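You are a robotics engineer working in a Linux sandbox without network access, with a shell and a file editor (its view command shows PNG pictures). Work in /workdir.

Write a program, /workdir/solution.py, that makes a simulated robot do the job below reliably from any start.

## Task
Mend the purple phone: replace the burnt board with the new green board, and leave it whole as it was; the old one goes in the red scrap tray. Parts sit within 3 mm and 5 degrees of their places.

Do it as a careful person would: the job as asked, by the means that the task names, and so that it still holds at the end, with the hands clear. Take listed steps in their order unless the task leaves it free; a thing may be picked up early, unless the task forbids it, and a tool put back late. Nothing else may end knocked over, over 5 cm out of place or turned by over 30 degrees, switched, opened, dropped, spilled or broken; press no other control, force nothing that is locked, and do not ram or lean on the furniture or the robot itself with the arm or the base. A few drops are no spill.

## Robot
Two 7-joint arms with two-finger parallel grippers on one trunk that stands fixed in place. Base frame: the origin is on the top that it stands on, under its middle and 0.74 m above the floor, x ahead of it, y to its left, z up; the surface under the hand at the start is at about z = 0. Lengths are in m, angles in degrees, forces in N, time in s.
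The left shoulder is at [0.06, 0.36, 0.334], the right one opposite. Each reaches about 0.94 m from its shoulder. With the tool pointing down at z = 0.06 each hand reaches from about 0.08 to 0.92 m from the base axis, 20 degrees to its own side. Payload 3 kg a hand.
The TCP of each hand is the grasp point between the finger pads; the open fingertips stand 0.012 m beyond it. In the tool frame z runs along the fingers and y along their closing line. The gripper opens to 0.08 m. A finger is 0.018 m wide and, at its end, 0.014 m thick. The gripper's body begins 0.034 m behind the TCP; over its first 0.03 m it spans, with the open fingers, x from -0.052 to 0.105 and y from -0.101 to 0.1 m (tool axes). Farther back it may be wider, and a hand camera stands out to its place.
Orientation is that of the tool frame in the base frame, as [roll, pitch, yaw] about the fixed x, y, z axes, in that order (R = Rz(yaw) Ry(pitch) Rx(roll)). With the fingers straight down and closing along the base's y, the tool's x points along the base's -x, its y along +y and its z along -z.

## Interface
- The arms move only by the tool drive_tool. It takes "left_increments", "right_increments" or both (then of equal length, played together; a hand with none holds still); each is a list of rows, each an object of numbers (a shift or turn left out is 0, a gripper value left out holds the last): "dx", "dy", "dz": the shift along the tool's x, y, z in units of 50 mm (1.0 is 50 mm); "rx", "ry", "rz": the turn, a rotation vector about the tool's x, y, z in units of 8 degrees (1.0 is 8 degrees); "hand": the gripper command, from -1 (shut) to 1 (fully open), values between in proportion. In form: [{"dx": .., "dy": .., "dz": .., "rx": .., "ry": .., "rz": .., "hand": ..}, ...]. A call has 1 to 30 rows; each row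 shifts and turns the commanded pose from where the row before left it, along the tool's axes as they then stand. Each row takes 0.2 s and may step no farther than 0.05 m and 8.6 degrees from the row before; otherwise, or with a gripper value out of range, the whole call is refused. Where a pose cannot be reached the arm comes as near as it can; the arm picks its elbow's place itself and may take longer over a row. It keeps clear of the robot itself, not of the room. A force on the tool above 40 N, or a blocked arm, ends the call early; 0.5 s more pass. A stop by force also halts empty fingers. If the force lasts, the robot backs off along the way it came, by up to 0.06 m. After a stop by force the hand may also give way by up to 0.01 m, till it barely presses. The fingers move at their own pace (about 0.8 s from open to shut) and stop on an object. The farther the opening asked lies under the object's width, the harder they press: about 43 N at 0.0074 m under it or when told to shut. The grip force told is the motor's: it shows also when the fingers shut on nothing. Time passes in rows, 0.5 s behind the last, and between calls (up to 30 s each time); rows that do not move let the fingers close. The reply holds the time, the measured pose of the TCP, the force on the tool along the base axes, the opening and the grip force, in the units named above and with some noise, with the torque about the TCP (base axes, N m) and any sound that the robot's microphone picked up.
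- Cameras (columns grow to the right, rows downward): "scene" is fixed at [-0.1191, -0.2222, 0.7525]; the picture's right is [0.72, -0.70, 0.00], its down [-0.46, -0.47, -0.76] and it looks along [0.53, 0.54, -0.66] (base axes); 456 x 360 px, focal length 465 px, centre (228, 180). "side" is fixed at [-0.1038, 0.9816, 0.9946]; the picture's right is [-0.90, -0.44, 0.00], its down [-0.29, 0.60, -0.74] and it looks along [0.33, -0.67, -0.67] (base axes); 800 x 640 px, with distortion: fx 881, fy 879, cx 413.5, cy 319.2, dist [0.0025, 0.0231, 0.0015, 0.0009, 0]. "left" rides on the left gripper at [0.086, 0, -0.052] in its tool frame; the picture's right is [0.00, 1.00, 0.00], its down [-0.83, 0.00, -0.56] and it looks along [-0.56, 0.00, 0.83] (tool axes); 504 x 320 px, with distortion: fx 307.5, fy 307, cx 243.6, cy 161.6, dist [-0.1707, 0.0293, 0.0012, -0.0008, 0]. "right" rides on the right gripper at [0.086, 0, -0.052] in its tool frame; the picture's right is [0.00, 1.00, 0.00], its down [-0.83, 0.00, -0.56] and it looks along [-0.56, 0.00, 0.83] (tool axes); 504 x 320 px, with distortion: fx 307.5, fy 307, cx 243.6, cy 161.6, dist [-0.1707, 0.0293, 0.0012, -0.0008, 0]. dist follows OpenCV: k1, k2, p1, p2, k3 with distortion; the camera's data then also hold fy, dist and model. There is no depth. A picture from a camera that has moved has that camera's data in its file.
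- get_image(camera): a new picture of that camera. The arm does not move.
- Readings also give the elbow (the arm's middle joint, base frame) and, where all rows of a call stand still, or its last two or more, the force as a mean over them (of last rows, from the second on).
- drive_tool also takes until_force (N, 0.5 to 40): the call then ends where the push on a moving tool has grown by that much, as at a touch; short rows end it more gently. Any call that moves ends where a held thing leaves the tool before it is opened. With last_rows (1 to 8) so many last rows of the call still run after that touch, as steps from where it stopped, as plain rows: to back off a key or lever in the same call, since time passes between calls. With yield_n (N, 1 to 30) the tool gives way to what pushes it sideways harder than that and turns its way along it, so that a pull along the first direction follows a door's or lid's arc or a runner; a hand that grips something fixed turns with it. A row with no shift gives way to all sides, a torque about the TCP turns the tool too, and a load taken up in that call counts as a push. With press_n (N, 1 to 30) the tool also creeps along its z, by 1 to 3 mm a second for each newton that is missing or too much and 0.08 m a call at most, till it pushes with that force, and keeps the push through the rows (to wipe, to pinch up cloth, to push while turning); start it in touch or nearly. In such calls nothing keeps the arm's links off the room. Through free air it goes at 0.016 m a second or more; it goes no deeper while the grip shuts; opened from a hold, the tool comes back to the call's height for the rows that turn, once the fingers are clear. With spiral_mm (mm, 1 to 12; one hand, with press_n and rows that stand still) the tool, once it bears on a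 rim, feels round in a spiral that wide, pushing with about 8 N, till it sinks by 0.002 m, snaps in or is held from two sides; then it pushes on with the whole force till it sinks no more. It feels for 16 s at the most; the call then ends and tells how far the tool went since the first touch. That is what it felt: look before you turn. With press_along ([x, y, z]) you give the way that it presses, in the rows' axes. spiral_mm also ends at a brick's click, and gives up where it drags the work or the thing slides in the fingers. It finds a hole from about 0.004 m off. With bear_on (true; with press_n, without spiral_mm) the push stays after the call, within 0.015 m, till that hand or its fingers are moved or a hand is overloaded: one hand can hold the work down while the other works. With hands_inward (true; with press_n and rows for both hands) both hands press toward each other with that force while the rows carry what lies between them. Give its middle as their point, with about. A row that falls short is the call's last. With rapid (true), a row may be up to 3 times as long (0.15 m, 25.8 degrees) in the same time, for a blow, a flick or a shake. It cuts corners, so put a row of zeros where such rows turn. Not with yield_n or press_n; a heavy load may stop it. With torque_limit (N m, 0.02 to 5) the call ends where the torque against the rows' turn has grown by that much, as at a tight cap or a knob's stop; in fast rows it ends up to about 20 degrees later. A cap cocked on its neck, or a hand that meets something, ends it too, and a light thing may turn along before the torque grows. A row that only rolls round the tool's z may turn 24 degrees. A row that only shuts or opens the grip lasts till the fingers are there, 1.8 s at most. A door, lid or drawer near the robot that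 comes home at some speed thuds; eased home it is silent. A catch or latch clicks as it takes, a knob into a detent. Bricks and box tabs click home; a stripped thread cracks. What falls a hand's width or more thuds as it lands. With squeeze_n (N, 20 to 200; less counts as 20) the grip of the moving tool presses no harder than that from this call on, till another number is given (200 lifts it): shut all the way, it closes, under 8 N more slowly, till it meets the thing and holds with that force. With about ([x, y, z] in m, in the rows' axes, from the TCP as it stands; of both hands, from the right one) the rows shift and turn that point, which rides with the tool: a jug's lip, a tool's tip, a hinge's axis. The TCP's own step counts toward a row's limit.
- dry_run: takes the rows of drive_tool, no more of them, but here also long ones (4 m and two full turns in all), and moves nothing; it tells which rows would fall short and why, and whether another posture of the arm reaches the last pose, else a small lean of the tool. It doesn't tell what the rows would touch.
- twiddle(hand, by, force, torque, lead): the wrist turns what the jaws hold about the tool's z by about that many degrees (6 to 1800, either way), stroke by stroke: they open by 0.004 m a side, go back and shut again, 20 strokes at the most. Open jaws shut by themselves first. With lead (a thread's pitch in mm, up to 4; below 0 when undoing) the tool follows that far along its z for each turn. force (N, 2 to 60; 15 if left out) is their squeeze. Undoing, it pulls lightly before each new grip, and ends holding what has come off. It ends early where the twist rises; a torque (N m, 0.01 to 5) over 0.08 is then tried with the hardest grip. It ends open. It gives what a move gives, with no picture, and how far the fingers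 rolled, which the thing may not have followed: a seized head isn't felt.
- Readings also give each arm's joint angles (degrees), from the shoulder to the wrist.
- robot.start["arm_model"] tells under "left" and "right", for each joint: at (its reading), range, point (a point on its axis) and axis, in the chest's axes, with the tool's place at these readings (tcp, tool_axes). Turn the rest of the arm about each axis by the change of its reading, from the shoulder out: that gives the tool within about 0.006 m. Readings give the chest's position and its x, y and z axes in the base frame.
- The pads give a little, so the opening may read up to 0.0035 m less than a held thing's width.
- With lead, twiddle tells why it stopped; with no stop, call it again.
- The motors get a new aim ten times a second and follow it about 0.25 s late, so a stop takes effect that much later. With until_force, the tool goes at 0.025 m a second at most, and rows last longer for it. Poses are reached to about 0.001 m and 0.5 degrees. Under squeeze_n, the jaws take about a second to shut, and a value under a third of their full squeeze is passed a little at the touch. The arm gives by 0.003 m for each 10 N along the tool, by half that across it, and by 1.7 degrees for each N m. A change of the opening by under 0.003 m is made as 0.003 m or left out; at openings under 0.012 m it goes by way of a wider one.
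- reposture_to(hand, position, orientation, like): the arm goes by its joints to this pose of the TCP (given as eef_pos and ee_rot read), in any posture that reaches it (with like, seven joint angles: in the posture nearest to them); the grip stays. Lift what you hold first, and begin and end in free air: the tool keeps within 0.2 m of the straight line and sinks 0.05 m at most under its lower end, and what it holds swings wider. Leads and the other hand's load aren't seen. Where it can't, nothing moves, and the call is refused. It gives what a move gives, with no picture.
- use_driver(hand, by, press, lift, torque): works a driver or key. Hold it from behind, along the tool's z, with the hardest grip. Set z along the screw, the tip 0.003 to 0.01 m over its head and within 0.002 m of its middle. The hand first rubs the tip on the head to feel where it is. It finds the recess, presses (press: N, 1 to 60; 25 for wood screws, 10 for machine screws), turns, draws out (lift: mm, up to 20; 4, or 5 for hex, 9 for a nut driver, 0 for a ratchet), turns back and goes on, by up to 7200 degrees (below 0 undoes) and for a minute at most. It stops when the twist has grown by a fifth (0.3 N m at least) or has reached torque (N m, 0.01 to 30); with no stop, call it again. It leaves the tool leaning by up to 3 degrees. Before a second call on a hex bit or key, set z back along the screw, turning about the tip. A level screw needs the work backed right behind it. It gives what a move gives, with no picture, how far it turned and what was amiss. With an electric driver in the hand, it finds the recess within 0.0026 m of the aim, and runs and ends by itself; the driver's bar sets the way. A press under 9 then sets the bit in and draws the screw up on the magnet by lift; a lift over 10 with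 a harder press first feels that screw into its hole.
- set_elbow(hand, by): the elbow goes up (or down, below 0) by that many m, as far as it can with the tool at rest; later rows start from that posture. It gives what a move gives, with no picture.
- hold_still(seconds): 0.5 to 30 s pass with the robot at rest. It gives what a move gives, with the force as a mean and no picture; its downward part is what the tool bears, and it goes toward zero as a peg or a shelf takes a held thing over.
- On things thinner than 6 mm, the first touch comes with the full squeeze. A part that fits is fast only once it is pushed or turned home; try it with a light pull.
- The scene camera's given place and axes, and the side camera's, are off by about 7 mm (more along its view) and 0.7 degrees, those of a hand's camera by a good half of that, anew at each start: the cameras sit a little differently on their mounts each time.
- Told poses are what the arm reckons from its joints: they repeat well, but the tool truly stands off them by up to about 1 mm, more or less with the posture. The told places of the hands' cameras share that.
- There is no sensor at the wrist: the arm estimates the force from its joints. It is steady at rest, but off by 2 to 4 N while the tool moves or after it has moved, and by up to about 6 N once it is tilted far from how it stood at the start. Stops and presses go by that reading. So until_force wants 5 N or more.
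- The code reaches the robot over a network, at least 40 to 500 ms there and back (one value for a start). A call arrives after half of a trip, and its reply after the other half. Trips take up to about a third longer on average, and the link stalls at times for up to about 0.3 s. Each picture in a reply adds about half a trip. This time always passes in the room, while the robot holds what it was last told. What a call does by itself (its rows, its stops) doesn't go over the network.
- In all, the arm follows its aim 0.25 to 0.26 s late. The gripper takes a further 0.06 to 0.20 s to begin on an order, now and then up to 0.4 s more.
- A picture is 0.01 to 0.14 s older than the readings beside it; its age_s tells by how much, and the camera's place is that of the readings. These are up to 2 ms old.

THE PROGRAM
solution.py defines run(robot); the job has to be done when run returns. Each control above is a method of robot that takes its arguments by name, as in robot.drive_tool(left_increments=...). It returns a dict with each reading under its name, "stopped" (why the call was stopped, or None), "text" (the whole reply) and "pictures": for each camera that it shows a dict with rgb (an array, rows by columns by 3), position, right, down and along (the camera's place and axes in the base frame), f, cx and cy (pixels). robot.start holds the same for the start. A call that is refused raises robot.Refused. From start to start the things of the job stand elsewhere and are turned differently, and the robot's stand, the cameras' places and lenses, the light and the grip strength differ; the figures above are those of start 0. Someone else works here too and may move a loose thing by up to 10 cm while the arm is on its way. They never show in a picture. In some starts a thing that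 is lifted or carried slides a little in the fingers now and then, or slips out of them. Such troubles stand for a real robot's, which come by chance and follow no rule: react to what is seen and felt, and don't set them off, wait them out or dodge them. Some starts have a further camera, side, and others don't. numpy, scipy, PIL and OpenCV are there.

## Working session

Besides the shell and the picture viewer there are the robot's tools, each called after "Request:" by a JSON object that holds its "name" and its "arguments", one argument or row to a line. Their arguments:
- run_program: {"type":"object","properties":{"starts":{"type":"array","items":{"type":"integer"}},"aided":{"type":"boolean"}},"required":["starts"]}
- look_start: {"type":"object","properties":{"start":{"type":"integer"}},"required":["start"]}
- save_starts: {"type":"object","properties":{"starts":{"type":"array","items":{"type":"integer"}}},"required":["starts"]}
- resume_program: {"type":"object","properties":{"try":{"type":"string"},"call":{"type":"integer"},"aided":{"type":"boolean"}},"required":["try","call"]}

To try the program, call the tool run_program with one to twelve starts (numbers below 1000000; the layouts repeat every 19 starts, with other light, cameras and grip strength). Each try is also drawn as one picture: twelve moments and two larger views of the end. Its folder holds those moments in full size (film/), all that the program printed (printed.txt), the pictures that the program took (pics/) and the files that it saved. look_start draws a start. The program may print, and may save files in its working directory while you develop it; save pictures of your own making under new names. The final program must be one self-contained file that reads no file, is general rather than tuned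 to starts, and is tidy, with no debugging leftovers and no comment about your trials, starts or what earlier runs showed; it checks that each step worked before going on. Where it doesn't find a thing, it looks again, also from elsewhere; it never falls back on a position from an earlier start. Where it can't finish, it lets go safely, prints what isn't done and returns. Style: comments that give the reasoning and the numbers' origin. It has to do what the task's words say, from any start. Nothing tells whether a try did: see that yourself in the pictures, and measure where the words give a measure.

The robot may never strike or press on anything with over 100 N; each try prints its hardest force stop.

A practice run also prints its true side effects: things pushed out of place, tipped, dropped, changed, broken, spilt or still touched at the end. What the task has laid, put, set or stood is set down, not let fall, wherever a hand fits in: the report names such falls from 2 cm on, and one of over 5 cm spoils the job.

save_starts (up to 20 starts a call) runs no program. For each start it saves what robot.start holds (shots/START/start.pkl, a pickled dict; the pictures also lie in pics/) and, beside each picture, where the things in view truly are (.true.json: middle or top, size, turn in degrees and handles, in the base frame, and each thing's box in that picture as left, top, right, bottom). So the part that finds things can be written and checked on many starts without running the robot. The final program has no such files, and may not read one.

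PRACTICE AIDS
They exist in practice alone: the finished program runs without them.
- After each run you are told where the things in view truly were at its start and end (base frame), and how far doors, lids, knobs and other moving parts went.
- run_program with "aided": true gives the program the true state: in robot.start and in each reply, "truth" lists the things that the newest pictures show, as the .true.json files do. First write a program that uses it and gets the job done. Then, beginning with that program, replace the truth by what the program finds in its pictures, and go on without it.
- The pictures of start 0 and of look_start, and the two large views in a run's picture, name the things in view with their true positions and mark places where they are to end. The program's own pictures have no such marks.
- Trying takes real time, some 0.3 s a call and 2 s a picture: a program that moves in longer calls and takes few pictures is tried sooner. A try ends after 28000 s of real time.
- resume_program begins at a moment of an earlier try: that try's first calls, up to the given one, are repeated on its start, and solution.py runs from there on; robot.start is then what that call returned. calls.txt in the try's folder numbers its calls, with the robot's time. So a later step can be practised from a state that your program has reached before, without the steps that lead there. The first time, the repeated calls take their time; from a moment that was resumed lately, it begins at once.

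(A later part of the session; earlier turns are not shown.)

```bash
cd /workdir; cat src/p4_hand.py; sed -n 1,250p src/p5_job.py
```

```text
# ------------------------------------------------------------------------------------------ hand

# The figures here are the right arm's; the left arm is its mirror image.
# The wrist reaches from yaw -90 to beyond 270. Wide turns are made at this place, where the
# hand's corners, 0.15 m out, clear both arms' bases.
LEAST_YAW = -90
TURNING_PLACE = (0.32, 0.0)
SHOULDERS = ((0.06, -0.36), (0.06, 0.36))
WRIST = np.array([0, 0, -0.207])  # in the tool frame, from the arm model
TIP = 0.0124  # the TCP's height over a surface that the fingertips touch
# Places above the leaflet, which is 0.27 m tall, with joint angles that have the elbow up and a
# little outward. From the first the arm reaches the whole mat; at the second it is out of the way.
READY = ((0.36, 0.10, 0.33), (50, 0, 10, 120, 0, 55, 65))
PARKED = ((0.33, -0.66, 0.36), (-48, -20, 0, 130, 0, 70, -48))


def wrist_at_limit(tool):
    """Near LEAST_YAW the last joint is at its stop, and the elbow has to swing over to help."""
    return abs(yaw_of(tool) - LEAST_YAW) < 40


def cramp(points):
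    """By how much the wrist at these points is too near the right shoulder.

    Within 0.35 m of it the elbow is folded to its limit. The arm then keeps shifting its posture,
    and the hand wobbles so much that a slow touch becomes a blow.
    """
    return np.maximum(0.35 - norm(points[..., :2] - SHOULDERS[0], axis=-1), 0)


def grid(xs, ys, z):
    return np.stack(np.broadcast_arrays(np.array(xs)[:, None], ys, z), -1)


def hand_points(width, room):
    """Points of the tool frame that the hand's underside passes as it shuts by room to width."""
    inner, outer = width / 2 + MM, (width + room) / 2
    across = np.linspace(-10, 10, 7) * MM
    half = [grid(across, np.linspace(inner, outer + 0.015, 8), TIP),
            grid(across, np.linspace(outer, outer + 0.03, 6), -0.004),  # thicker above the pads
            grid(np.linspace(-0.052, 0.105, 9), np.linspace(0, 0.101, 6), -0.034)]  # the body
    half = np.vstack([points.reshape(-1, 3) for points in half])
    return np.vstack([half, half * (1, -1, 1)])


def row_between(start, goal):
    """A row for drive_tool, whose units are 0.05 m and 8 degrees."""
    change = inv(start) @ goal
    numbers = np.r_[change[:3, 3] / 0.05, spin_of(change) / 8].tolist()
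    return dict(zip(("dx", "dy", "dz", "rx", "ry", "rz"), numbers))


def rows_between(start, goal, step):
    """Equal rows along a straight line, of step m and 7 degrees at most while 30 rows suffice."""
    shift, spin = (goal - start)[:3, 3], spin_of(inv(start) @ goal)
    count = int(np.clip(np.ceil(max(norm(shift) / step, norm(spin) / 7)), 1, 30))
    way = [pose(shift * share) @ start @ pose(spin=spin * share)
           for share in np.linspace(0, 1, count + 1)]
    return [row_between(a, b) for a, b in zip(way, way[1:])]


class Hand:
    """One arm, with its latest readings. aim is the pose from which its next rows start."""

    def __init__(self, robot, side):
        self.robot, self.side = robot, side
        self.mirror = np.array([1, 1 if side == "right" else -1, 1])
        self.yaw = 0.0  # counted on beyond 180 degrees
        self.held_gap = 0.0  # the opening on what it holds, or 0
        self.open_catches = 0  # the catches heard to pop, less those heard to snap
        self.read(robot.start)
        self.aim = self.tool

    def read(self, reply):
        turn = Rotation.from_euler("xyz", reply[self.side + "_ee_rot"], degrees=True)
        self.tool = pose(reply[self.side + "_eef_pos"], turn.as_rotvec(degrees=True))
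        if abs(self.tool[2, 1]) < 0.7:  # an upright y axis tells no yaw
            self.yaw += wrap(yaw_of(self.tool) - self.yaw)
        self.force = np.array(reply[self.side + "_force"])
        self.gap = reply[self.side + "_finger_gap"]
        self.joints = reply[self.side + "_joint angles"]

    def call(self, control, **arguments):
        """Every call goes through here, since a sound may be told in any reply."""
        reply = getattr(self.robot, control)(**arguments)
        heard = " ".join(re.findall("heard:.*", reply["text"]))
        self.open_catches += heard.count("pop") - heard.count("snap")
        if self.side + "_eef_pos" in reply:
            self.read(reply)
        return reply

    def drive(self, rows, **options):
        """Plays rows. Returns whether a touch that until_force asked for ended them."""
        stopped = self.call("drive_tool", **{self.side + "_increments": rows}, **options)["stopped"]
        if stopped:
            self.aim = self.tool
        if self.gap < self.held_gap - 0.005:
            self.aim, self.held_gap = self.tool, 0.0
            raise Trouble("it left the fingers")
        if stopped and not ("until_force" in options and "force" in stopped):
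            raise Trouble(stopped)
        return bool(stopped)

    def move(self, goal, step=0.03, trust=0.5, **options):
        """Goes straight to goal. Returns whether a touch ended the move.

        The share trust of the miss is made up for in the next move. Under load it must be 0, as
        the miss is then the arm's give.
        """
        for _ in range(2):  # the arm may need a second go while it shifts its elbow
            if self.drive(rows_between(self.aim, goal, step), **options):
                return True
            if not trust or close_to(self.tool, goal, 0.003, 3):
                miss = inv(goal) @ self.tool
                self.aim = goal @ pose(trust * miss[:3, 3], trust * spin_of(miss))
                return False
            self.aim = self.tool
        raise Trouble("the arm fell short")

    def way_to(self, goal):
        """The poses on the way to goal: up, round by the side the wrist allows, across, down."""
        height = max(self.aim[2, 3], goal[2, 3])
        least = LEAST_YAW * self.mirror[1]
        turn = (yaw_of(goal) - least) % (360 * self.mirror[1]) + least - self.yaw
        way = [self.aim, at_height(self.aim, height)]
        if abs(turn) > 100:
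            way += [down(*TURNING_PLACE, height, self.yaw + turn * third / 3) for third in range(4)]
        way.append(at_height(goal, height))
        return [b for a, b in zip(way, way[1:]) if not close_to(a, b, 0.003, 1)
                and not close_to(b, goal, 0.003, 1)] + [goal]

    def travel(self, goal, step=0.03):
        for place in self.way_to(goal):
            self.move(place, step)

    def settle(self, place, joints):
        """Rises as well as its posture allows, and goes by its joints to READY or PARKED."""
        for goal in self.way_to(down(0.38, self.tool[1, 3], 0.34)):
            self.move(goal, trust=0)
            self.aim = self.tool
        self.call("reposture_to", hand=self.side, position=(place * self.mirror).tolist(),
                  orientation=[180, 0, 180], like=list(joints))
        self.aim = self.tool

    def untangle(self):
        """Starts afresh if the elbow has swung over or the wrist has flipped; both cost reach."""
        if self.joints[2] < -20 or abs(self.joints[4]) > 90:
            self.settle(*READY)

    def reaches(self, *goals):
        """Whether it could travel to the first of these poses and go on through the others."""
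        way = [self.aim] + self.way_to(goals[0]) + list(goals[1:])
        rows = [row_between(a, b) for a, b in zip(way, way[1:])]
        return "fall short" not in self.call("dry_run", **{self.side + "_increments": rows})["text"]

    def grip(self, gap, **options):
        self.held_gap = 0.0
        self.drive([{"hand": float(np.clip(gap / 0.04 - 1, -1, 1))}], **options)

    def lower(self, goal, beyond):
        """Goes down to goal and that far beyond it, or till it touches.

        The last 8 mm take 4 mm a second, since the arm's mass makes a blow of any faster touch.
        The force is told up to 4 N off, so a touch is twice that.
        """
        if self.aim[2, 3] > goal[2, 3] + 0.01:
            self.move(up(0.008) @ goal, until_force=8)
        self.move(up(-beyond) @ goal, step=0.0008, trust=0, until_force=8)

    def rise(self, height):
        """Straight up to that height, if it is lower."""
        if self.tool[2, 3] < height - 0.001:
            self.move(at_height(self.aim, height), step=0.01, trust=0)

    def let_go(self):
        """Opens a little. What it still holds is first lowered till it touches."""
        if self.held_gap:
            self.move(at_height(self.aim, TIP), step=0.001, trust=0, until_force=8)
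        self.grip(self.gap + 0.008)
        self.aim = self.tool

    def press(self, limit, catches):
        """From a touch, pushes down till only so many catches are open, with limit N more at most.

        The arm gives 0.3 mm a newton along the tool, so a step of 1.2 mm adds 4 N. Across it
        gives half that; following that give lets the part slide into its seat. Afterwards the
        push is eased to a few N but not lifted, or the fingers would pull the part out again.
        """
        rest, floor = self.force, self.tool[2, 3] - 0.006
        for _ in range(20):
            load = self.force - rest
            if self.open_catches <= catches or load[2] > limit or self.tool[2, 3] < floor:
                break
            self.move(level(*load[:2] * 0.15 * MM, -1.2 * MM) @ self.aim, trust=0)
        for _ in range(3):
            load = self.force - rest
            if load[2] > 7:
                ease = level(*load[:2] * 0.12 * MM, (load[2] - 3) * 0.3 * MM)
                self.move(ease @ self.aim, step=0.002, trust=0)

# ------------------------------------------------------------------------------------------- job

CARRY = 0.044  # a carried part's underside: 4 mm over the whole phone, and under 5 cm over the mat
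HOVER = 0.052  # the empty hand's lowest point: 12 mm over the phone
SUPPORTS = (0.0, 0.0135, 0.034)  # the mat, the board's rest or the holder's base, the open phone
GRIP = 40  # N; the pull that frees a part is borne by the pads' friction alone
MOVED = 0.11  # someone may move a thing by 0.1 m
CELL = 0.005  # the grain of the plan of the mat
SLOPE = 1.4  # the leaflet behind the mat leans back at 54 degrees
MEETING = (0.38, 0.0, 0.19)  # here both hands can lie level and point at each other

# Poses (x, y, z, yaw, lean) that together show the bench between the robot and the leaflet.
SURVEY = ((0.35, 0.12, 0.32, 0, 35), (0.30, 0.22, 0.24, 0, 30), (0.33, -0.04, 0.24, 0, 25))
# Two lower poses round a place, from which even the speaker is 14 px wide. Their rays cross at 25
# degrees, and both show 0.14 by 0.2 m.
SEARCH_LOOKS = ((0.025, -0.035, 0.11, 0, 25), (-0.01, 0.035, 0.11, 0, 10))
SEARCH_PLACES = list(itertools.product((0.18, 0.29, 0.40), (-0.18, -0.05, 0.08, 0.21, 0.34)))
# Poses over the phone that differ enough to tell the camera's shifts from its turns.
CALIBRATION = ((-0.03, 0, 0.13, 0, 0), (0.03, 0, 0.12, 0, 25),
               (-0.03, 0, 0.09, -30, 0), (-0.03, 0, 0.09, 30, 0))


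class Thing:
    def __init__(self, name, shape):
        self.name, self.shape = name, shape
        self.frame = None  # where it was last seen


class Part(Thing):
    """A part of the phone. These numbers are given in mm:

    home: its seat's x and z in the holder's frame.
    spot: where it is best laid aside, as x from the robot and y from the holder.
    grasp, pull: the TCP's x and z in its own frame, for putting it in and for pulling it out. At
    z = 13.6 the fingertips end 1.2 mm above its underside, and so above the phone's rim.
    """

    def __init__(self, name, shape, home, spot, grasp=(0, 13.6), pull=None):
        super().__init__(name, shape)
        self.face = shape  # shape is its underside while it lies upside down
        self.spot, self.home = np.multiply(spot, MM), level(home[0] * MM, 0, home[1] * MM)
        self.grasp, self.pull = (down(x * MM, 0, z * MM) for x, z in (grasp, pull or grasp))
        self.seated = True

    def middle(self):
        """The middle of its top."""
        x0, x1, _, _ = self.shape.bounds()
        return np.array([(x0 + x1) / 2, 0, self.shape.top])

    def width(self, grasp):
        x0, x1, y0, y1, _ = self.shape.blocks[0]
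        return y1 - y0 if abs(grasp[1, 1]) > 0.7 else x1 - x0

    def grasps(self):
        """Ways to grip it, as (cost, kind, grasp): its own grasp turned, leaned, rolled and slid.

        A turn by 90 degrees grips it by its ends. Each departure from its own grasp costs about
        as much as a millimetre of bite. Grasps of one kind need the same reach of the arm.
        """
        x0, x1, *_ = self.shape.blocks[0]
        for turn, lean, roll, slide in itertools.product(
                (0, 180, 90, 270), (0, 15, 25, -15), (0, 12, -12), (0, 5, -5, 18, -18)):
            width = self.width(level(0, 0, 0, turn))
            if width < 0.07:  # the fingers open to 0.08 m
                x = (x0 + x1) / 2 if turn % 180 else self.grasp[0, 3]
                z = self.grasp[2, 3] - TIP - width / 2 * np.sin(np.radians(abs(roll)))
                tips = level(x, 0, z, turn) @ pose((slide * MM, 0, 0), (roll, 0, 0))
                cost = (turn != 0) + (turn == 270) + abs(lean) / 40 + abs(roll) / 12
                cost += min(abs(slide) / 7, 1)
                yield cost, (turn, lean), tips @ down(0, 0, 0, 0, lean) @ up(-TIP)

    def bite(self, grasp):
        """How deep, in mm, the worse of the two pads holds it, as a mean over its best 5 mm."""
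        x0, x1, y0, y1, top = self.shape.blocks[0]
        sides = np.array([1, -1]) * (self.width(grasp) / 2 - 2 * MM)
        x, y, z = apply(grasp, grid(np.arange(-9, 10) * MM, sides, TIP)).T
        depth = np.clip(top - z, 0, top) * ((x0 < x) & (x < x1) & (y0 < y) & (y < y1))
        return np.sort(depth)[:, -5:].mean(1).min() / MM


class Job:
    def __init__(self, robot):
        self.robot, self.hand, self.helper = robot, Hand(robot, "right"), Hand(robot, "left")
        self.told_mount = inv(self.hand.tool) @ camera_frame(robot.start["pictures"]["right"])
        self.mount = self.told_mount
        self.survey = []  # the first wide views
        self.plan = self.bare = None  # points on the bench, and which of them show bare mat
        self.leaflet = np.inf  # the x of its foot
        self.held, self.hold = None, None  # the part in the hand, and its frame in the tool's
        self.hold_seen = False  # whether the last picture bore that frame out
        self.failed = []  # the tool's poses in grasps that did not work

        self.holder = Thing("phone", draw_phone())
        self.tray = Thing("scrap tray", draw_tray())
        self.rest = Thing("board's rest", draw_rest())
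        # The spots leave room round each part, and no part is carried over another.
        self.cover = Part("back cover", draw_cover(), (0, 30), (385, -215))
        # The pads are twice as wide as the speaker, so they grip it off its middle: clear of the
        # battery's guides when pulling, and clear of the board's blocks when putting it in.
        self.covering = [
            self.cover,
            Part("aerial", draw_aerial(), (-49.5, 31), (315, -122), (0, 14)),
            Part("battery", draw_battery(), (-6, 32), (392, -122), (0, 13.3)),
            Part("speaker", draw_speaker(), (-43.4, 32), (268, -120), (4, 13.5), (-2.5, 13.2))]
        self.old = Part("burnt board", draw_board("brown", "gold", "black"), (-51, 31), (200, 0))
        self.new = Part("new board", draw_board("green", "silver", "silver"), (-51, 31), (200, 0))
        self.new.seated = False
        self.parts = self.covering + [self.old, self.new]

    # ----- looking

    def look(self):
        picture = self.hand.call("get_image", camera="right")["pictures"]["right"]
        tool = camera_frame(picture) @ inv(self.told_mount)
        return View(picture, tool, self.hand.gap, self.mount)

    def look_from(self, place):
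        self.hand.travel(place)
        return self.look()

    def mat(self):
        """The mat's height as the arm reckons it."""
        return 0.0 if self.holder.frame is None else self.holder.frame[2, 3]

    def seat(self, part):
        return self.holder.frame @ part.home

    def note(self, thing, frame):
        """Notes where a thing is. The holder is a surer guide to seated parts than their edges."""
        thing.frame = frame
        for part in self.parts:
            if part.seated and thing is self.holder:
                part.frame = self.seat(part)

    def placed(self):
        """All things whose place is known."""
        things = [self.holder, self.tray, self.rest] + self.parts
        return [thing for thing in things if thing.frame is not None]

    def accept(self, view, thing, fits, least):
        """Takes the best fit that has the thing's colour as its frame, if it agrees well enough."""
        for frame, score in sorted(fits, key=score_of, reverse=True):
            mistaken = thing is self.old and colour_fits(view, self.new.shape, frame)
            mistaken |= frame[0, 3] > self.leaflet  # the leaflet has pictures of the parts
            if score >= least and colour_fits(view, thing.shape, frame) and not mistaken:
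                self.note(thing, frame)
                return score
        return 0.0

    def see(self, view, thing, least=0.0):
        """Measures a thing where it is expected. Returns the agreement, or 0 if it is not there."""
        fit = track(view, thing.shape, thing.frame, LYING)
        return self.accept(view, thing, [fit], max(thing.shape.fair, least))

    def sight(self, view, thing):
        """Finds a thing that may have been moved: in this view, or else from elsewhere."""
        score = self.see(view, thing)
        if score < SURE:
            fits = level_fits([view], thing.shape, thing.frame, MOVED)
            if not self.accept(view, thing, fits, max(SURE, score + 0.1)) and not score:
                self.hunt(thing)

    def search(self, thing):
        """Yields places, each with two views: the thing's last place, then ever farther ones."""
        x, y = SURVEY[0][:2] if thing.frame is None else thing.frame[:2, 3]
        places = [(np.clip(x, 0.18, 0.40), y)]  # farther out, the hand would meet the leaflet
        places += sorted(SEARCH_PLACES, key=lambda place: np.hypot(place[0] - x, place[1] - y))
        self.hand.untangle()
        if not self.held:
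            self.hand.grip(0.08)  # takes the fingers out of the picture's middle
        for x, y in places:
            back = max(0.24 - x, 0)  # the hand has no room nearer, but leaning looks 3 mm a degree
            looks = [level(x + back, y) @ down(*look) @ pose(spin=(0, back / 0.003, 0))
                     for look in SEARCH_LOOKS]
            if self.hand.reaches(*looks):
                yield level(x, y, self.mat()), [self.look_from(look) for look in looks]

    def hunt(self, thing):
        """Finds a thing that is not where it was.

        A fair fit is used only if no good one shows from the five nearest places. Farther off than
        a move and a bounce could take the thing, the fit has to be sure.
        """
        best, side, last = 0.0, thing.shape, thing.frame
        for count, (place, views) in enumerate(self.search(thing), 1):
            if isinstance(thing, Part):
                self.see(views[0], self.holder, SURE)  # whatever went wrong may have shifted it
                sides = fallen_fits(views, thing.face, [up(z) @ place for z in SUPPORTS], MOVED)
            else:
                sides = [(side, level_fits(views, side, place, MOVED))]
            for shape, fits in sides:
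                thing.shape = shape
                fits = [(frame, score) for frame, score in fits if self.borne(thing, frame)
                        and (score >= SURE or last is None or close_to(frame, last, 0.2, 181))]
                score = self.accept(views[0], thing, fits, max(best, FAIR))
                if score:
                    best, side = score, shape
            thing.shape = side
            if best >= GOOD or (best and count >= 5):
                return
        if not best:
            raise Stuck(f"the {thing.name} was not found")

    def borne(self, thing, frame):
        """Whether a thing could lie there: on something known, or on the rest if that was moved."""
        x0, x1, y0, y1 = thing.shape.bounds()
        points = apply(frame, grid(np.linspace(x0, x1, 5), np.linspace(y0, y1, 5), 0))
        return self.clearance(points.reshape(-1, 3), thing) < SUPPORTS[1] + 0.004

    def measure_hold(self, view):
        """Sees how the held part sits in the fingers, where it may have slid or swung."""
        part = self.held
        part.frame = view.tool @ self.hold
        fits = [track(view, part.shape, part.frame, HELD)]
        if fits[0][1] < SURE:
            frame, score = track(view, part.shape, part.frame, ASKEW)
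            fits.append((frame, score - 0.1))
        self.hold_seen = self.accept(view, part, fits, part.shape.fair) > 0
        self.hold = inv(view.tool) @ part.frame

    # ----- getting ready

    def get_ready(self):
        """Moves the left hand aside, calibrates the right camera and finds the three things."""
        self.helper.travel(down(*PARKED[0] * self.helper.mirror))
        self.hand.settle(*READY)
        self.survey = [self.look_from(down(*place)) for place in SURVEY]
        self.set_mount(mount_from_fingers(self.survey, self.told_mount))
        self.find(self.holder)
        self.calibrate()
        self.map_mat()
        self.find(self.tray)
        self.find(self.new, SUPPORTS[1])
        if self.new.frame[2, 3] > self.mat() + SUPPORTS[1] / 2:
            self.rest.frame = at_height(self.new.frame, self.mat())

    def set_mount(self, mount):
        self.mount = mount
        for view in self.survey:
            view.set_mount(mount)

    def map_mat(self):
        """Notes where the first views show bare mat, and where the leaflet stands behind it.

        The leaflet's foot is taken from a strip right of the holder, where nothing else stands.
        """
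        self.plan = grid(np.arange(0.14, 0.56, CELL), np.arange(-0.35, 0.4, CELL), self.mat())
        blue = np.any([view.shows(self.plan) & has_hue(view.colours(self.plan), COLOURS["blue"])
                       for view in self.survey], 0)
```

```bash
cd /workdir; sed -n 250,720p src/p5_job.py
```

```text
                       for view in self.survey], 0)
        self.bare = cv2.medianBlur(blue.astype(np.uint8), 3)  # drops the mat's printed lines
        beside = np.abs(self.plan[0, :, 1] - self.holder.frame[1, 3] + 0.14) < 0.07
        ends = (self.plan[..., 0] * self.bare).max(0)[beside]
        self.leaflet = max(np.percentile(ends, 10), self.holder.frame[0, 3] + 0.11)

    def find(self, thing, height=0.0):
        for view, place in zip(self.survey, SURVEY):
            around = level(place[0] - 0.04, place[1], self.mat() + height)
            if self.accept(view, thing, level_fits([view], thing.shape, around, place[2]), GOOD):
                return
        self.hunt(thing)

    def calibrate(self):
        holder = self.holder
        for _ in range(3):
            views = [self.look_from(holder.frame @ down(*place)) for place in CALIBRATION]
            mount, frame, score = mount_from_phone(views, self.mount, holder.shape, holder.frame)
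            if score >= SURE and colour_fits(views[0], self.cover.shape, frame @ self.cover.home):
                self.set_mount(mount)
                self.note(holder, frame)
                return
            self.hunt(holder)
        raise Stuck("the phone could not be measured")

    # ----- taking a part

    def take(self, part):
        """Grips a part wherever it is, and lifts it to the carrying height."""
        hand = self.hand
        for _ in range(5):
            grasp = self.approach(part)
            if grasp is not None:
                break
        else:
            raise Trouble("it does not stay where it was seen")
        catches = hand.open_catches
        hand.grip(part.width(grasp) - 0.02, squeeze_n=GRIP)
        if not -0.003 < hand.gap - part.width(grasp) < 0.004:  # the pads give by about 1 mm
            self.failed.append(hand.tool)
            raise Trouble(f"the fingers closed to {hand.gap / MM:.0f} mm")
        hand.held_gap = hand.gap
        self.held, self.hold = part, inv(grasp)
        if self.in_seat(part):
            self.pull(part, catches)
        else:
            hand.move(up(max(self.mat() + CARRY - part.frame[2, 3], 0.008)) @ hand.aim, step=0.01)
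        self.rise(CARRY)
        self.measure_hold(self.look())

    def in_seat(self, part):
        return part.seated or close_to(part.frame, self.seat(part), 0.003, 5)

    def approach(self, part):
        """Brings the open fingers round a part. Returns the grasp, or None for another go."""
        hand = self.hand
        guide = self.holder if part.seated else part
        grasp, room = self.choose_grasp(part)
        hand.grip(part.width(grasp) + room if room else 0.08)
        view = self.look_from(self.above(part.frame @ grasp))
        self.sight(view, guide)
        if self.over_tray(part):
            self.sight(view, self.tray)

        grasp, room = self.choose_grasp(part)
        goal = part.frame @ grasp
        if not close_to(hand.tool, self.above(goal), 0.008, 10):
            return None
        if not room:
            self.drag(part, goal)
            self.hunt(part)
            return None
        if abs(hand.gap - part.width(grasp) - room) > 0.003:  # the gripper's least step
            hand.grip(part.width(grasp) + room)
        for back, step in ((0.012, 0.004), (0.005, 0.002), (0, 0.001)):  # ever more slowly
            if hand.move(goal @ up(-back), step=step, trust=0.8, until_force=8):
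                grasp = grasp @ up((inv(goal) @ hand.tool)[2, 3])  # a touch ended it higher up
                break

        # The fingers may hide most of a loose part; the opening on it then tells if it is there.
        seen = self.see(self.look(), guide)
        deep = close_to(hand.tool, goal, 0.002, 3)
        ready = (seen and deep) if part.seated else (deep or part.bite(grasp) > 2)
        if ready and close_to(hand.tool, part.frame @ grasp, 0.002, 3):
            return grasp
        self.failed.append(goal)
        raise Trouble("the fingers did not get round it")

    def raised(self, tool, height):
        """That pose of the tool, raised if need be till the whole hand is so high over the mat."""
        lowest = apply(tool, hand_points(0.06, 0.02))[:, 2].min()
        return up(max(self.mat() + height - lowest, 0)) @ tool

    def above(self, goal):
        return self.raised(goal @ up(-0.02), HOVER)

    def rise(self, height):
        self.hand.rise(self.raised(self.hand.tool, height)[2, 3])

    def clearance(self, points, without=None):
        """How far the lowest of these points stays above all that is known to lie under it."""
        least = np.min(points[:, 2] - np.maximum(self.mat(), SLOPE * (points[:, 0] - self.leaflet)))
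        for thing in self.placed():
            x, y, z = apply(inv(thing.frame), points).T
            for x0, x1, y0, y1, top in thing.shape.blocks if thing is not without else ():
                least = np.min(z[(x0 < x) & (x < x1) & (y0 < y) & (y < y1)] - top, initial=least)
        return least

    def choose_grasp(self, part):
        """The best grasp that the arm reaches, and the room by which the fingers open for it.

        Each is raised till the hand clears its surroundings, and must then still bite 2.5 mm deep.
        If none does, the room is 0 and the grasp is the place of the shut fingers on the part.
        """
        choices = [(-9, "pull", part.pull, 0.015)] if self.in_seat(part) else []
        for (cost, kind, grasp), room in itertools.product(part.grasps(), (0.015, 0.007)):
            points = hand_points(part.width(grasp), room)
            for _ in range(3):
                tool = part.frame @ grasp
                clear = self.clearance(apply(tool, points))
                if clear > 0.3 * MM or part.bite(grasp) < 2.5:
                    break
                grasp = grasp @ up(clear - 0.7 * MM)
            if clear > 0.3 * MM and part.bite(grasp) > 2.5:
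                cost += abs(yaw_of(tool)) / 120 + tilt_of(tool) / 50 + (room < 0.01)
                cost += cramp(apply(tool, WRIST)) / 0.04 + 2 * wrist_at_limit(tool)
                cost += sum(close_to(tool, other, 0.012, 35) for other in self.failed)
                cost -= 0.5 * close_to(tool, self.hand.tool, 0.07, 8)  # no dithering between two
                choices.append((cost - min(part.bite(grasp), 3.5), kind, grasp, room))
        for yaw in (0, 90):
            tool = down(*apply(part.frame, part.middle()), yaw)
            tool = up(-self.clearance(apply(tool, hand_points(0, 0)))) @ tool
            choices.append((9, yaw, inv(part.frame) @ tool, 0))
        tried = set()
        for _, kind, grasp, room in sorted(choices, key=lambda choice: choice[0]):
            goal = part.frame @ grasp
            if kind not in tried and self.hand.reaches(self.above(goal), goal):
                return grasp, room
            tried.add(kind)
        raise Stuck(f"the {part.name} is out of reach")

    def drag(self, part, touch):
        """Slides a part that leaves the fingers no room into the open, under their shut tips."""
        hand = self.hand
        target = self.tray.frame if self.over_tray(part) else self.free_spot(part, touch[:2, 3])
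        way = (target - touch)[:2, 3]
        way *= min(1, 0.04 / (norm(way) + MM))
        hand.grip(0.0)
        hand.lower(touch, 0.008)
        hand.move(level(*way) @ hand.aim, step=0.001, trust=0, press_n=5)  # any harder, it jams
        hand.aim = hand.tool
        self.rise(HOVER)

    def pull(self, part, catches):
        """Pulls a part out of its catch. While that holds, the arm stays short of its aim.

        The holder's near end lifts at 14 N, and a catch may take a little more. Short tugs, ever
        harder, then add the holder's inertia to its weight: the aim is taken back within 0.2 s,
        long before the arm is there.
        """
        hand, start = self.hand, self.hand.aim
        self.holder.shape = draw_holder()  # the cover is no guide to it any more
        try:
            for tug in (0, 0.04, 0.05, 0.07, 0.09):
                if tug:
                    hand.drive([{"dz": -tug / 0.05}, {"dz": (tug + 0.002) / 0.05}], rapid=True)
                    hand.aim = up(-0.002) @ hand.aim
                hand.move(up(0.01) @ start, step=0.001, trust=0)
                if hand.aim[2, 3] - hand.tool[2, 3] < 0.003 and hand.force[2] > -8:
                    part.seated = False
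                    return
            hand.move(up(0.001) @ start, step=0.001, trust=0)
            raise Trouble("it did not come off")
        finally:
            part.seated &= hand.open_catches <= catches  # it may pop and then leave the fingers

    # ----- putting a part down

    def carry(self, frame):
        """Carries the held part low to over that frame, and looks how it sits by then."""
        goal = at_height(frame, self.mat() + CARRY) @ inv(self.hold)
        self.hand.travel(self.raised(goal, CARRY), step=0.02)
        view = self.look()
        self.measure_hold(view)
        return view

    def release(self, room):
        """Opens to room more than the held part's width, and rises."""
        hand, part, width = self.hand, self.held, self.hand.gap + MM
        part.frame, self.held = hand.tool @ self.hold, None
        hand.grip(width + 0.006)  # the first step frees it without a jerk
        if room > 0.006:
            hand.grip(width + room)
        hand.aim = hand.tool
        self.rise(HOVER)

    def set_down(self, frame, room):
        """Lowers the held part till it touches at that frame, lets go, and sees where it lies."""
        part = self.held
        self.hand.lower(frame @ inv(self.hold), 0.005)
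        self.release(room)
        part.frame = frame
        self.sight(self.look(), part)

    def free_spot(self, part, wish, reach=0.02):
        """The bare mat nearest to the place wished for that has room for the part and the fingers.

        reach is how far it has to stay from the leaflet's foot, for the hand's sake.
        """
        empty = np.ones_like(self.bare)
        for other in self.placed():
            x, y, _ = np.moveaxis(apply(inv(other.frame), self.plan), -1, 0)
            for x0, x1, y0, y1, _ in other.shape.blocks if other is not part else ():
                empty[(x0 < x) & (x < x1) & (y0 < y) & (y < y1)] = 0
        free = self.plan[..., 0] < self.leaflet - reach - 0.015
        free &= norm(self.plan[..., :2] - SHOULDERS[1], axis=-1) > 0.26  # the left arm's base
        x0, x1, _, y1 = part.shape.bounds()
        # An open finger stands out by 0.022 m.
        for area, margins in ((self.bare, (0.005, 0.005)), (empty, (0.024, 0.03))):
            cells = 2 * (np.add((max(-x0, x1), y1), margins) // CELL).astype(int) + 1
            free &= cv2.erode(area, np.ones(cells, np.uint8), borderValue=0) > 0
        if not free.any():
            raise Stuck(f"there is no room on the mat for the {part.name}")
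        spots = self.plan[free]
        return level(*spots[np.argmin(norm(spots[:, :2] - wish, axis=1) + 10 * cramp(spots))])

    def lay_aside(self, part):
        turn = level(0, 0, 0, 45 * wrist_at_limit(inv(self.hold)))
        x, _, z = apply(turn @ inv(self.hold), hand_points(0.06, 0.02)).T
        wish = part.spot + (0, self.holder.frame[1, 3])
        spot = self.free_spot(part, wish, np.max(x - z / SLOPE)) @ turn
        self.carry(spot)
        self.set_down(spot, 0.012)
        return True

    def scrap(self, part):
        """Lays the part in the tray, with the fingers closing along the tray's length."""
        tray = self.tray
        for _ in range(4):
            expected = tray.frame
            place = self.place_in_tray()
            self.sight(self.carry(place), tray)
            if close_to(expected, tray.frame, 0.008, 10):
                self.set_down(self.place_in_tray(), 0.006)
                break
        if self.held or not self.in_tray(part):
            raise Trouble("it is not in the tray")
        return True

    def place_in_tray(self):
        """The tray's floor is 4 mm up, and a board's middle lies 7 mm ahead of its origin."""
        places = [self.tray.frame @ level(0, 0, 0.004, turn) @ level(-0.007, 0)
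                  for turn in (0, 180)]
        for place in sorted(places, key=lambda place: abs(yaw_of(place @ inv(self.hold)))):
            goal = place @ inv(self.hold)
            if self.hand.reaches(up(CARRY - 0.004) @ goal, goal):
                return place
        raise Trouble("the tray is out of reach")

    def in_tray(self, part):
        """Whether a board that was just seen lies on the tray's floor."""
        if self.over_tray(part):
            self.sight(self.look(), self.tray)  # it may have been moved meanwhile
        flat = part.frame[2, 3] < self.mat() + 0.008 and tilt_of(part.frame) < 12
        return flat and self.over_tray(part)

    def over_tray(self, part):
        x0, x1, y0, y1 = self.tray.shape.bounds()
        x, y, _ = apply(inv(self.tray.frame) @ part.frame, part.middle())
        return x0 < x < x1 and y0 < y < y1

    # ----- turning over a part that has fallen on its face

    def turn_over(self, part):
        """Passes the held part to the left hand, which lays it on the mat the other way up."""
        right, left = self.hand, self.helper
        spot = self.free_spot(part, part.frame[:2, 3], 0.06)
        try:
            goal = spot @ self.hand_over(part)
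            part.shape, part.frame = part.face, spot
            right.settle(*PARKED)
            left.held_gap = left.gap
            left.move(at_height(goal, MEETING[2]))
            left.move(up(CARRY) @ goal, step=0.02)
            left.lower(goal, 0.002)
            left.held_gap = 0.0
        finally:
            left.let_go()
            left.move(left.aim @ up(-0.1))
            left.settle(*PARKED)
            right.settle(*READY)

    def hand_over(self, part):
        """Returns the left hand's grasp, in the frame that the part has once it lies face up.

        The hands point at each other. The left fingers close crosswise to the right ones or, on a
        part too long for that, beside them. They end 3 mm beyond it, to hold even a thin edge.
        """
        right, left = self.hand, self.helper
        x0, x1, y0, y1 = part.face.bounds()
        turn = 90 * round(yaw_of(inv(self.hold)) / 90)
        width, x, yaw = y1 - y0 if turn % 180 else x1 - x0, (x0 + x1) / 2, -turn - 90
        if width > 0.07:
            taken = inv(self.hold)[0, 3]
            width, x, yaw = y1 - y0, taken - np.copysign(0.025, taken), -turn
        grasp = down(x, 0, TIP - 0.003, yaw)
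        left.settle(*PARKED)
        left.grip(width + 0.015)
        right.travel(down(*MEETING))
        right.move(pose(MEETING, (90, 0, 0)) @ level(0, 0, 0, -turn) @ inv(self.hold))
        self.measure_hold(self.look())
        goal = part.frame @ pose((0, 0, part.face.blocks[0][4]), (180, 0, 0)) @ grasp
        for place in (down(MEETING[0], 0.3, 0.34, -45), goal @ up(-0.1), goal @ up(-0.02)):
            left.move(place)
        if not left.move(goal, step=0.003, until_force=8):
            left.grip(width - 0.02, squeeze_n=GRIP)
        if abs(left.gap - width) > 0.004:
            raise Trouble(f"the left fingers closed to {left.gap / MM:.0f} mm")
        self.held = None
        right.grip(right.gap + 0.012)
        right.move(right.aim @ up(-0.1))
        return grasp

    # ----- putting a part in

    def insert(self, part):
        """Lines the held part up with its seat, lowers it in and presses it home."""
        hand = self.hand
        if not any(other.seated for other in self.parts):
            hand.open_catches = self.empty_seats(part) + 1  # whatever was heard so far
        # A seat leaves about 0.5 mm of play, so a part that meets a rim is tried a little aside.
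        for x, y in ((0, 0), (-0.7, 0), (0.7, 0), (0, -0.7), (0, 0.7)):
            if not self.line_up(part):
                break
            goal = self.seat(part) @ level(x * MM, y * MM) @ inv(self.hold)
            hand.move(up(0.008) @ goal, step=0.004, trust=0.8)
            hand.lower(goal, 0.002)
            if hand.tool[2, 3] - goal[2, 3] < 0.0035:  # the rims are 4.7 mm high and more
                hand.press(24, self.empty_seats(part))  # any harder, it would slide in the fingers
            if abs(hand.tool[2, 3] - goal[2, 3]) < 0.0035:  # any lower, the seat is not under it
                self.release(0.012)
                self.press_home(part)
                return True
        print(f"{part.name}: it has to be gripped anew")
        self.lay_aside(part)
        return False

    def line_up(self, part):
        """Brings the held part to 9 mm over its seat. Returns False if it is not held well enough.

        Part and holder are measured in the same picture, so the camera's errors cancel.
        """
        hand = self.hand
        if self.held_well():
            self.sight(self.carry(self.seat(part)), self.holder)
        if not self.held_well():
            return False
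        hand.travel(up(0.013) @ self.seat(part) @ inv(self.hold), step=0.02)
        for _ in range(3):
            hand.move(up(0.009) @ self.seat(part) @ inv(self.hold), step=0.004, trust=0.8)
            view = self.look()
            self.measure_hold(view)
            if not self.see(view, self.holder):
                raise Trouble("the phone is not where it was")
            lined_up = close_to(part.frame, up(0.009) @ self.seat(part), 0.002, 1.5)
            if lined_up or not self.held_well():
                break
        return self.held_well()

    def held_well(self):
        """With another grasp, the fingers might meet the phone before the part is in."""
        return self.hold_seen and close_to(inv(self.hold), self.held.grasp, 0.004, 4)

    def empty_seats(self, part):
        """The catches that are to stay open once this part is in."""
        return sum(not other.seated for other in self.covering + [self.new] if other is not part)

    def press_home(self, part):
        """Checks a part that was put in, and presses it with shut fingers till it has snapped."""
        hand = self.hand
        for presses in range(4):
            view = self.look()
            self.sight(view, self.holder)
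            part.frame = self.seat(part)
            if not self.see(view, part) or not close_to(part.frame, self.seat(part), 0.003, 3):
                raise Trouble("it does not lie in its seat")
            if hand.open_catches <= self.empty_seats(part):
                part.seated = True
                return
            if presses < 3:
                hand.grip(0.0)
                top = self.seat(part) @ down(0, 0, part.shape.blocks[0][4] + TIP)
                hand.travel(up(0.009) @ top)
                hand.lower(top, 0.006)
                hand.press(30, self.empty_seats(part))
                hand.rise(hand.tool[2, 3] + 0.016)
                hand.aim = hand.tool
                hand.grip(0.07)
                hand.travel(self.above(top))
        raise Trouble("it was not heard to snap in")

    # ----- the whole job

    def shift(self, part, put):
        """Takes a part and puts it somewhere. After a trouble it goes on from where the part is.

        put returns False if it has laid the part down to be gripped anew.
        """
        lost = False
        for _ in range(8):
            try:
                self.hand.untangle()
                if self.held is None:
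                    if lost and not part.seated:
                        self.hunt(part)
                        if part is self.old and self.in_tray(part):
                            return  # it has fallen where it belongs
                    self.take(part)
                lost = False
                if part.shape is not part.face and part is not self.old:
                    self.turn_over(part)
                elif put(part):
                    return
            except (Trouble, self.robot.Refused) as trouble:
                print(f"{part.name}: {trouble}; trying again")
                lost = True
                self.back_off()
        raise Stuck(f"the {part.name} could not be handled")

    def back_off(self):
        """Rises after a trouble. A part stays in the fingers unless its catch may hold it too."""
        hand, part = self.hand, self.held
        if part:
            part.frame = hand.tool @ self.hold
            if not hand.held_gap and not part.seated:  # it has fallen
                part.frame = level(*part.frame[:2, 3], self.mat(), yaw_of(part.frame))
        if not part or not hand.held_gap or self.in_seat(part):
            self.held = None
            hand.grip(hand.gap + 0.006)
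        self.rise(HOVER)

    def steps(self):
        """Off in the reverse of the leaflet's order, and on again in its order."""
        steps = [("find the phone, the tray and the new board", self.get_ready)]
        steps += [(f"take off the {part.name}", partial(self.shift, part, self.lay_aside))
                  for part in self.covering]
        steps += [("scrap the burnt board", partial(self.shift, self.old, self.scrap))]
        steps += [(f"put in the {part.name}", partial(self.shift, part, self.insert))
                  for part in [self.new] + self.covering[::-1]]
        return steps


def run(robot):
    job = Job(robot)
    steps = job.steps()
    try:
        while steps:
            steps[0][1]()
            steps.pop(0)
    except (Stuck, Trouble, robot.Refused) as reason:
        print(f"Stopped: {reason}. Not done: {'; '.join(name for name, _ in steps)}.")
    else:
        print("The phone is whole with its new board, and the burnt one is in the scrap tray.")
    try:
        job.hand.let_go()
        job.hand.rise(0.2)
    except (Trouble, robot.Refused) as reason:
        print(f"The hand could not be taken away: {reason}.")
```

```bash
cd /workdir; ls runs | tail -20; sed -n 50,66p runs/056_start421/calls.txt | cut -c1-200; sed -n 70,84p runs/058_start434/calls.txt | cut -c1-200; cat dev/dbg.py; cat dev/drop.py
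```

```text
053_start418
053_start419
053_start420
054_start16
054_start2
055_start421
055_start429
055_start433
055_start434
056_start421
056_start423
056_start425
056_start429
056_start431
056_start434
057_start421
058_start421
058_start423
058_start431
058_start434
50 82.0 s dry_run
51 82.8 s drive_tool
52 83.8 s drive_tool
53 84.8 s drive_tool
54 84.9 s get_image
55 85.3 s dry_run
56 86.7 s drive_tool
57 88.7 s drive_tool
58 92.3 s drive_tool
59 93.6 s drive_tool
60 94.6 s drive_tool
61 95.8 s drive_tool
62 96.8 s drive_tool
63 98.5 s drive_tool
64 100.1 s drive_tool
65 100.2 s dry_run
66 101.2 s drive_tool
70 122.5 s drive_tool
71 123.5 s drive_tool
72 124.5 s drive_tool
73 124.5 s get_image
74 124.9 s dry_run
75 126.5 s drive_tool
76 127.6 s drive_tool
77 130.6 s drive_tool
78 131.6 s drive_tool
79 132.6 s drive_tool
80 133.6 s drive_tool
81 135.0 s drive_tool
82 135.1 s dry_run
83 136.1 s drive_tool
84 137.5 s drive_tool


# ======================= dev logging (not part of the final program)
import pickle, time, traceback
np.set_printoptions(precision=1, suppress=True, linewidth=200)
import builtins
_out = open('log.txt', 'w')
def print(*a):
    builtins.print(*a, file=_out, flush=True)
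    if not isinstance(a[0], str) or not a[0].strip()[:1].isdigit(): builtins.print('%.0f s:' % LOG['t'], ' '.join(map(str, a)).replace('; trying again', '')[:90].replace('The phone is whole with its new board, and the burnt one is in the scrap tray.', 'OK'))
LOG = dict(n=0, t=0.0, views=[], q=[], truth=[], job=None)
def six(f): return np.r_[f[:3, 3]/MM, spin_of(f)]
def xyz(f): return '[%.1f %.1f %.1f yaw %.1f tilt %.1f]' % (*(f[:3, 3]/MM), yaw_of(f), tilt_of(f))
def say(*a): print('%6.1f' % LOG['t'], *a)
_call = Hand.call
def call(self, control, **kw):
    r = _call(self, control, **kw)
    LOG['t'] = r.get('time', LOG['t'])
    if self.side == 'right' and control != 'dry_run' and 'right_joint angles' in r:
        who = [f.name for f in traceback.extract_stack()[:-1] if f.name in dir(Job) + ['lower', 'press'] and f.name not in ('shift', 'wrapped', 'call')]
        LOG['q'].append((LOG['t'], control, who, self.tool, r['right_joint angles'], len(kw.get('right_increments', ())), r['stopped']))
    if 'truth' in r and control == 'get_image': LOG['truth'] = r['truth']
    for l in r['text'].split('\n'):
        if l.startswith('heard'): say('   ', l, '-> open', self.open_catches)
    if r['stopped'] and 'limit' in r['stopped']: print('LIMIT', [f.name for f in traceback.extract_stack() if f.name in dir(Job)][-2:])
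    if r['stopped']: say('    stop:', r['stopped'][:90], xyz(self.tool), 'F', self.force, 'gap', self.gap)
    if control == 'dry_run' and 'short' in r['text']: say('    dry:', r['text'][:200])
    return r
Hand.call = call
_look = Job.look
def look(self):
    v = _look(self); LOG['n'] += 1; v.n = LOG['n']; LOG['job'] = self
    who = [f.name for f in traceback.extract_stack()[:-1] if f.name in dir(Job) and f.name not in ('look_from', 'shift', 'wrapped', 'look')]
    LOG['views'].append(dict(n=v.n, who=who, tool=v.tool, gap=v.gap, mount=self.mount, truth=LOG['truth'], held=self.held and self.held.name, hold=self.hold,
                             lens={k: x for k, x in v.lens.items() if k != 'rgb'}, fits=[]))
    return v
Job.look = look
TRUE = {'back cover': 'purple', 'aerial': 'aerial', 'battery': 'silver battery', 'speaker': 'speaker', 'burnt board': 'burnt', 'new board': 'new green', 'scrap tray': 'red scrap', 'phone': 'clamped'}
_accept = Job.accept
def accept(self, view, thing, fits, least):
    before = thing.frame
    s = _accept(self, view, thing, fits, least)
    rec = LOG['views'][view.n-1]
    best = max(fits, key=score_of) if fits else (None, 0)
    rec['fits'].append((thing.name, before, thing.frame if s else best[0], s, best[1]))
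    tr = [(t['centre'], t['yaw']+90, t['tilt']) for t in rec['truth'] if TRUE[thing.name] in t['name']]
    kind = 'search' if len(fits) > 2 else 'see'
    say('  #%d %s %s %s %.2f' % (view.n, '/'.join(rec['who']), kind, thing.name + ('(U)' if thing.shape is not getattr(thing, 'face', thing.shape) else ''), s or -best[1]), xyz(thing.frame if s else best[0]) if fits else '',
        'd', six(inv(before) @ thing.frame) if s and before is not None else '', *(['T', tr[0]] if tr else []))
    return s
Job.accept = accept
_press = Hand.press
def press(self, limit, catches):
    log = []; z0 = self.tool[2, 3]; f0 = self.force; mv = self.move
    def move(*a, **k):
        r = mv(*a, **k); log.append('%.1f:%s' % ((self.tool[2, 3]-z0)/MM, np.round(self.force-f0).astype(int).tolist())); return r
    self.move = move
    try: _press(self, limit, catches)
    finally:
        del self.move; say('    press', limit, 'from z %.1f' % (z0/MM), ' '.join(log))
Hand.press = press
def announce(name):
    f = getattr(Job, name)
    def wrapped(self, *a):
        if name != 'release': say(name.upper(), *[getattr(x, 'name', '') for x in a])
        else: say('    release at', xyz(self.hand.tool), 'part-seat', six(inv(self.seat(self.held)) @ self.hand.tool @ self.hold), 'hold', six(self.hold @ self.held.grasp))
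        r = f(self, *a)
        if name == 'take': say('    gap %.1f' % (self.hand.gap/MM), 'hold', six(inv(self.hold) @ inv(a[0].grasp)), 'F', self.hand.force)
        if name == 'map_mat': say('    leaflet %.3f' % self.leaflet)
        if name == 'calibrate': say('    mount', six(inv(self.told_mount) @ self.mount), xyz(self.holder.frame))
        return r
    setattr(Job, name, wrapped)
for name in ('take', 'insert', 'scrap', 'lay_aside', 'hunt', 'release', 'calibrate', 'drag', 'map_mat', 'turn_over'): announce(name)
_choose = Job.choose_grasp
def choose(self, part):
    g, room = _choose(self, part); T = part.frame @ g
    if not (close_to(g, part.grasp, 1e-4, 0.1) or close_to(g, part.pull, 1e-4, 0.1)):
        say('    grasp', g[:3, 3]/MM, 'turn %.0f rel tilt %.0f' % (yaw_of(g), tilt_of(g)), 'tool', xyz(T), 'room', room, 'bite %.1f' % part.bite(g))
    return g, room
Job.choose_grasp = choose
_run = run
def run(robot):
    try: _run(robot)
    finally: pickle.dump(LOG['views'], open('views.pkl', 'wb')); pickle.dump(LOG['q'], open('q.pkl', 'wb'))

# dev: lets go of each part once per carry, at a random point of the way
import zlib
LAST = 99
STEPS = range(99)
DROP = dict(rng=None, done=set(), n=0)
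_carry = Job.carry
def carry(self, frame):
    h, part = self.hand, self.held
    if DROP['rng'] is None: DROP['rng'] = np.random.default_rng(zlib.crc32(self.survey[0].rgb.tobytes()))
    key = (part.name, self.step_no); rng = DROP['rng']
    if key not in DROP['done'] and self.step_no in STEPS:
        DROP['done'].add(key)
        goal = self.raised(at_height(frame, self.mat() + CARRY) @ inv(self.hold), CARRY)
        d = norm((goal - h.aim)[:3, 3]); n = int(np.ceil(max(d/0.02, norm(spin_of(inv(h.aim) @ goal))/7)))
        if n < 25 and d > 0.05:
            far = rng.uniform(0.02, 0.13)
            far = far if rng.random() < 0.5 or self.step_no < 6 else d - far + 0.02
            k = int(np.clip(round(far/d*n), 1, n))
            rows = rows_between(h.aim, goal, 0.02)[:k + 1]
            rows[max(k - 1, 0)]['hand'] = min((h.gap + 0.02)/0.04 - 1, 1)
            h.held_gap = 0.0
            h.call('drive_tool', right_increments=rows); h.aim = h.tool
            r = h.call('get_image', camera='scene')
            tr = [(t['centre'], t['yaw']+90, t['tilt']) for t in r['truth'] if TRUE[part.name] in t['name']]
            rel = [(np.round((np.array(c) - self.holder.frame[:3, 3])/MM).astype(int).tolist(), y, t) for c, y, t in tr]
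            say('DROP', part.name, rel)
            raise Trouble('dropped %s' % rel)
    return _carry(self, frame)
Job.carry = carry
_shift = Job.shift
Job.step_no = 0
def shift(self, part, put):
    self.step_no += 1
    if self.step_no > LAST: raise Stuck('end of test')
    return _shift(self, part, put)
Job.shift = shift
```

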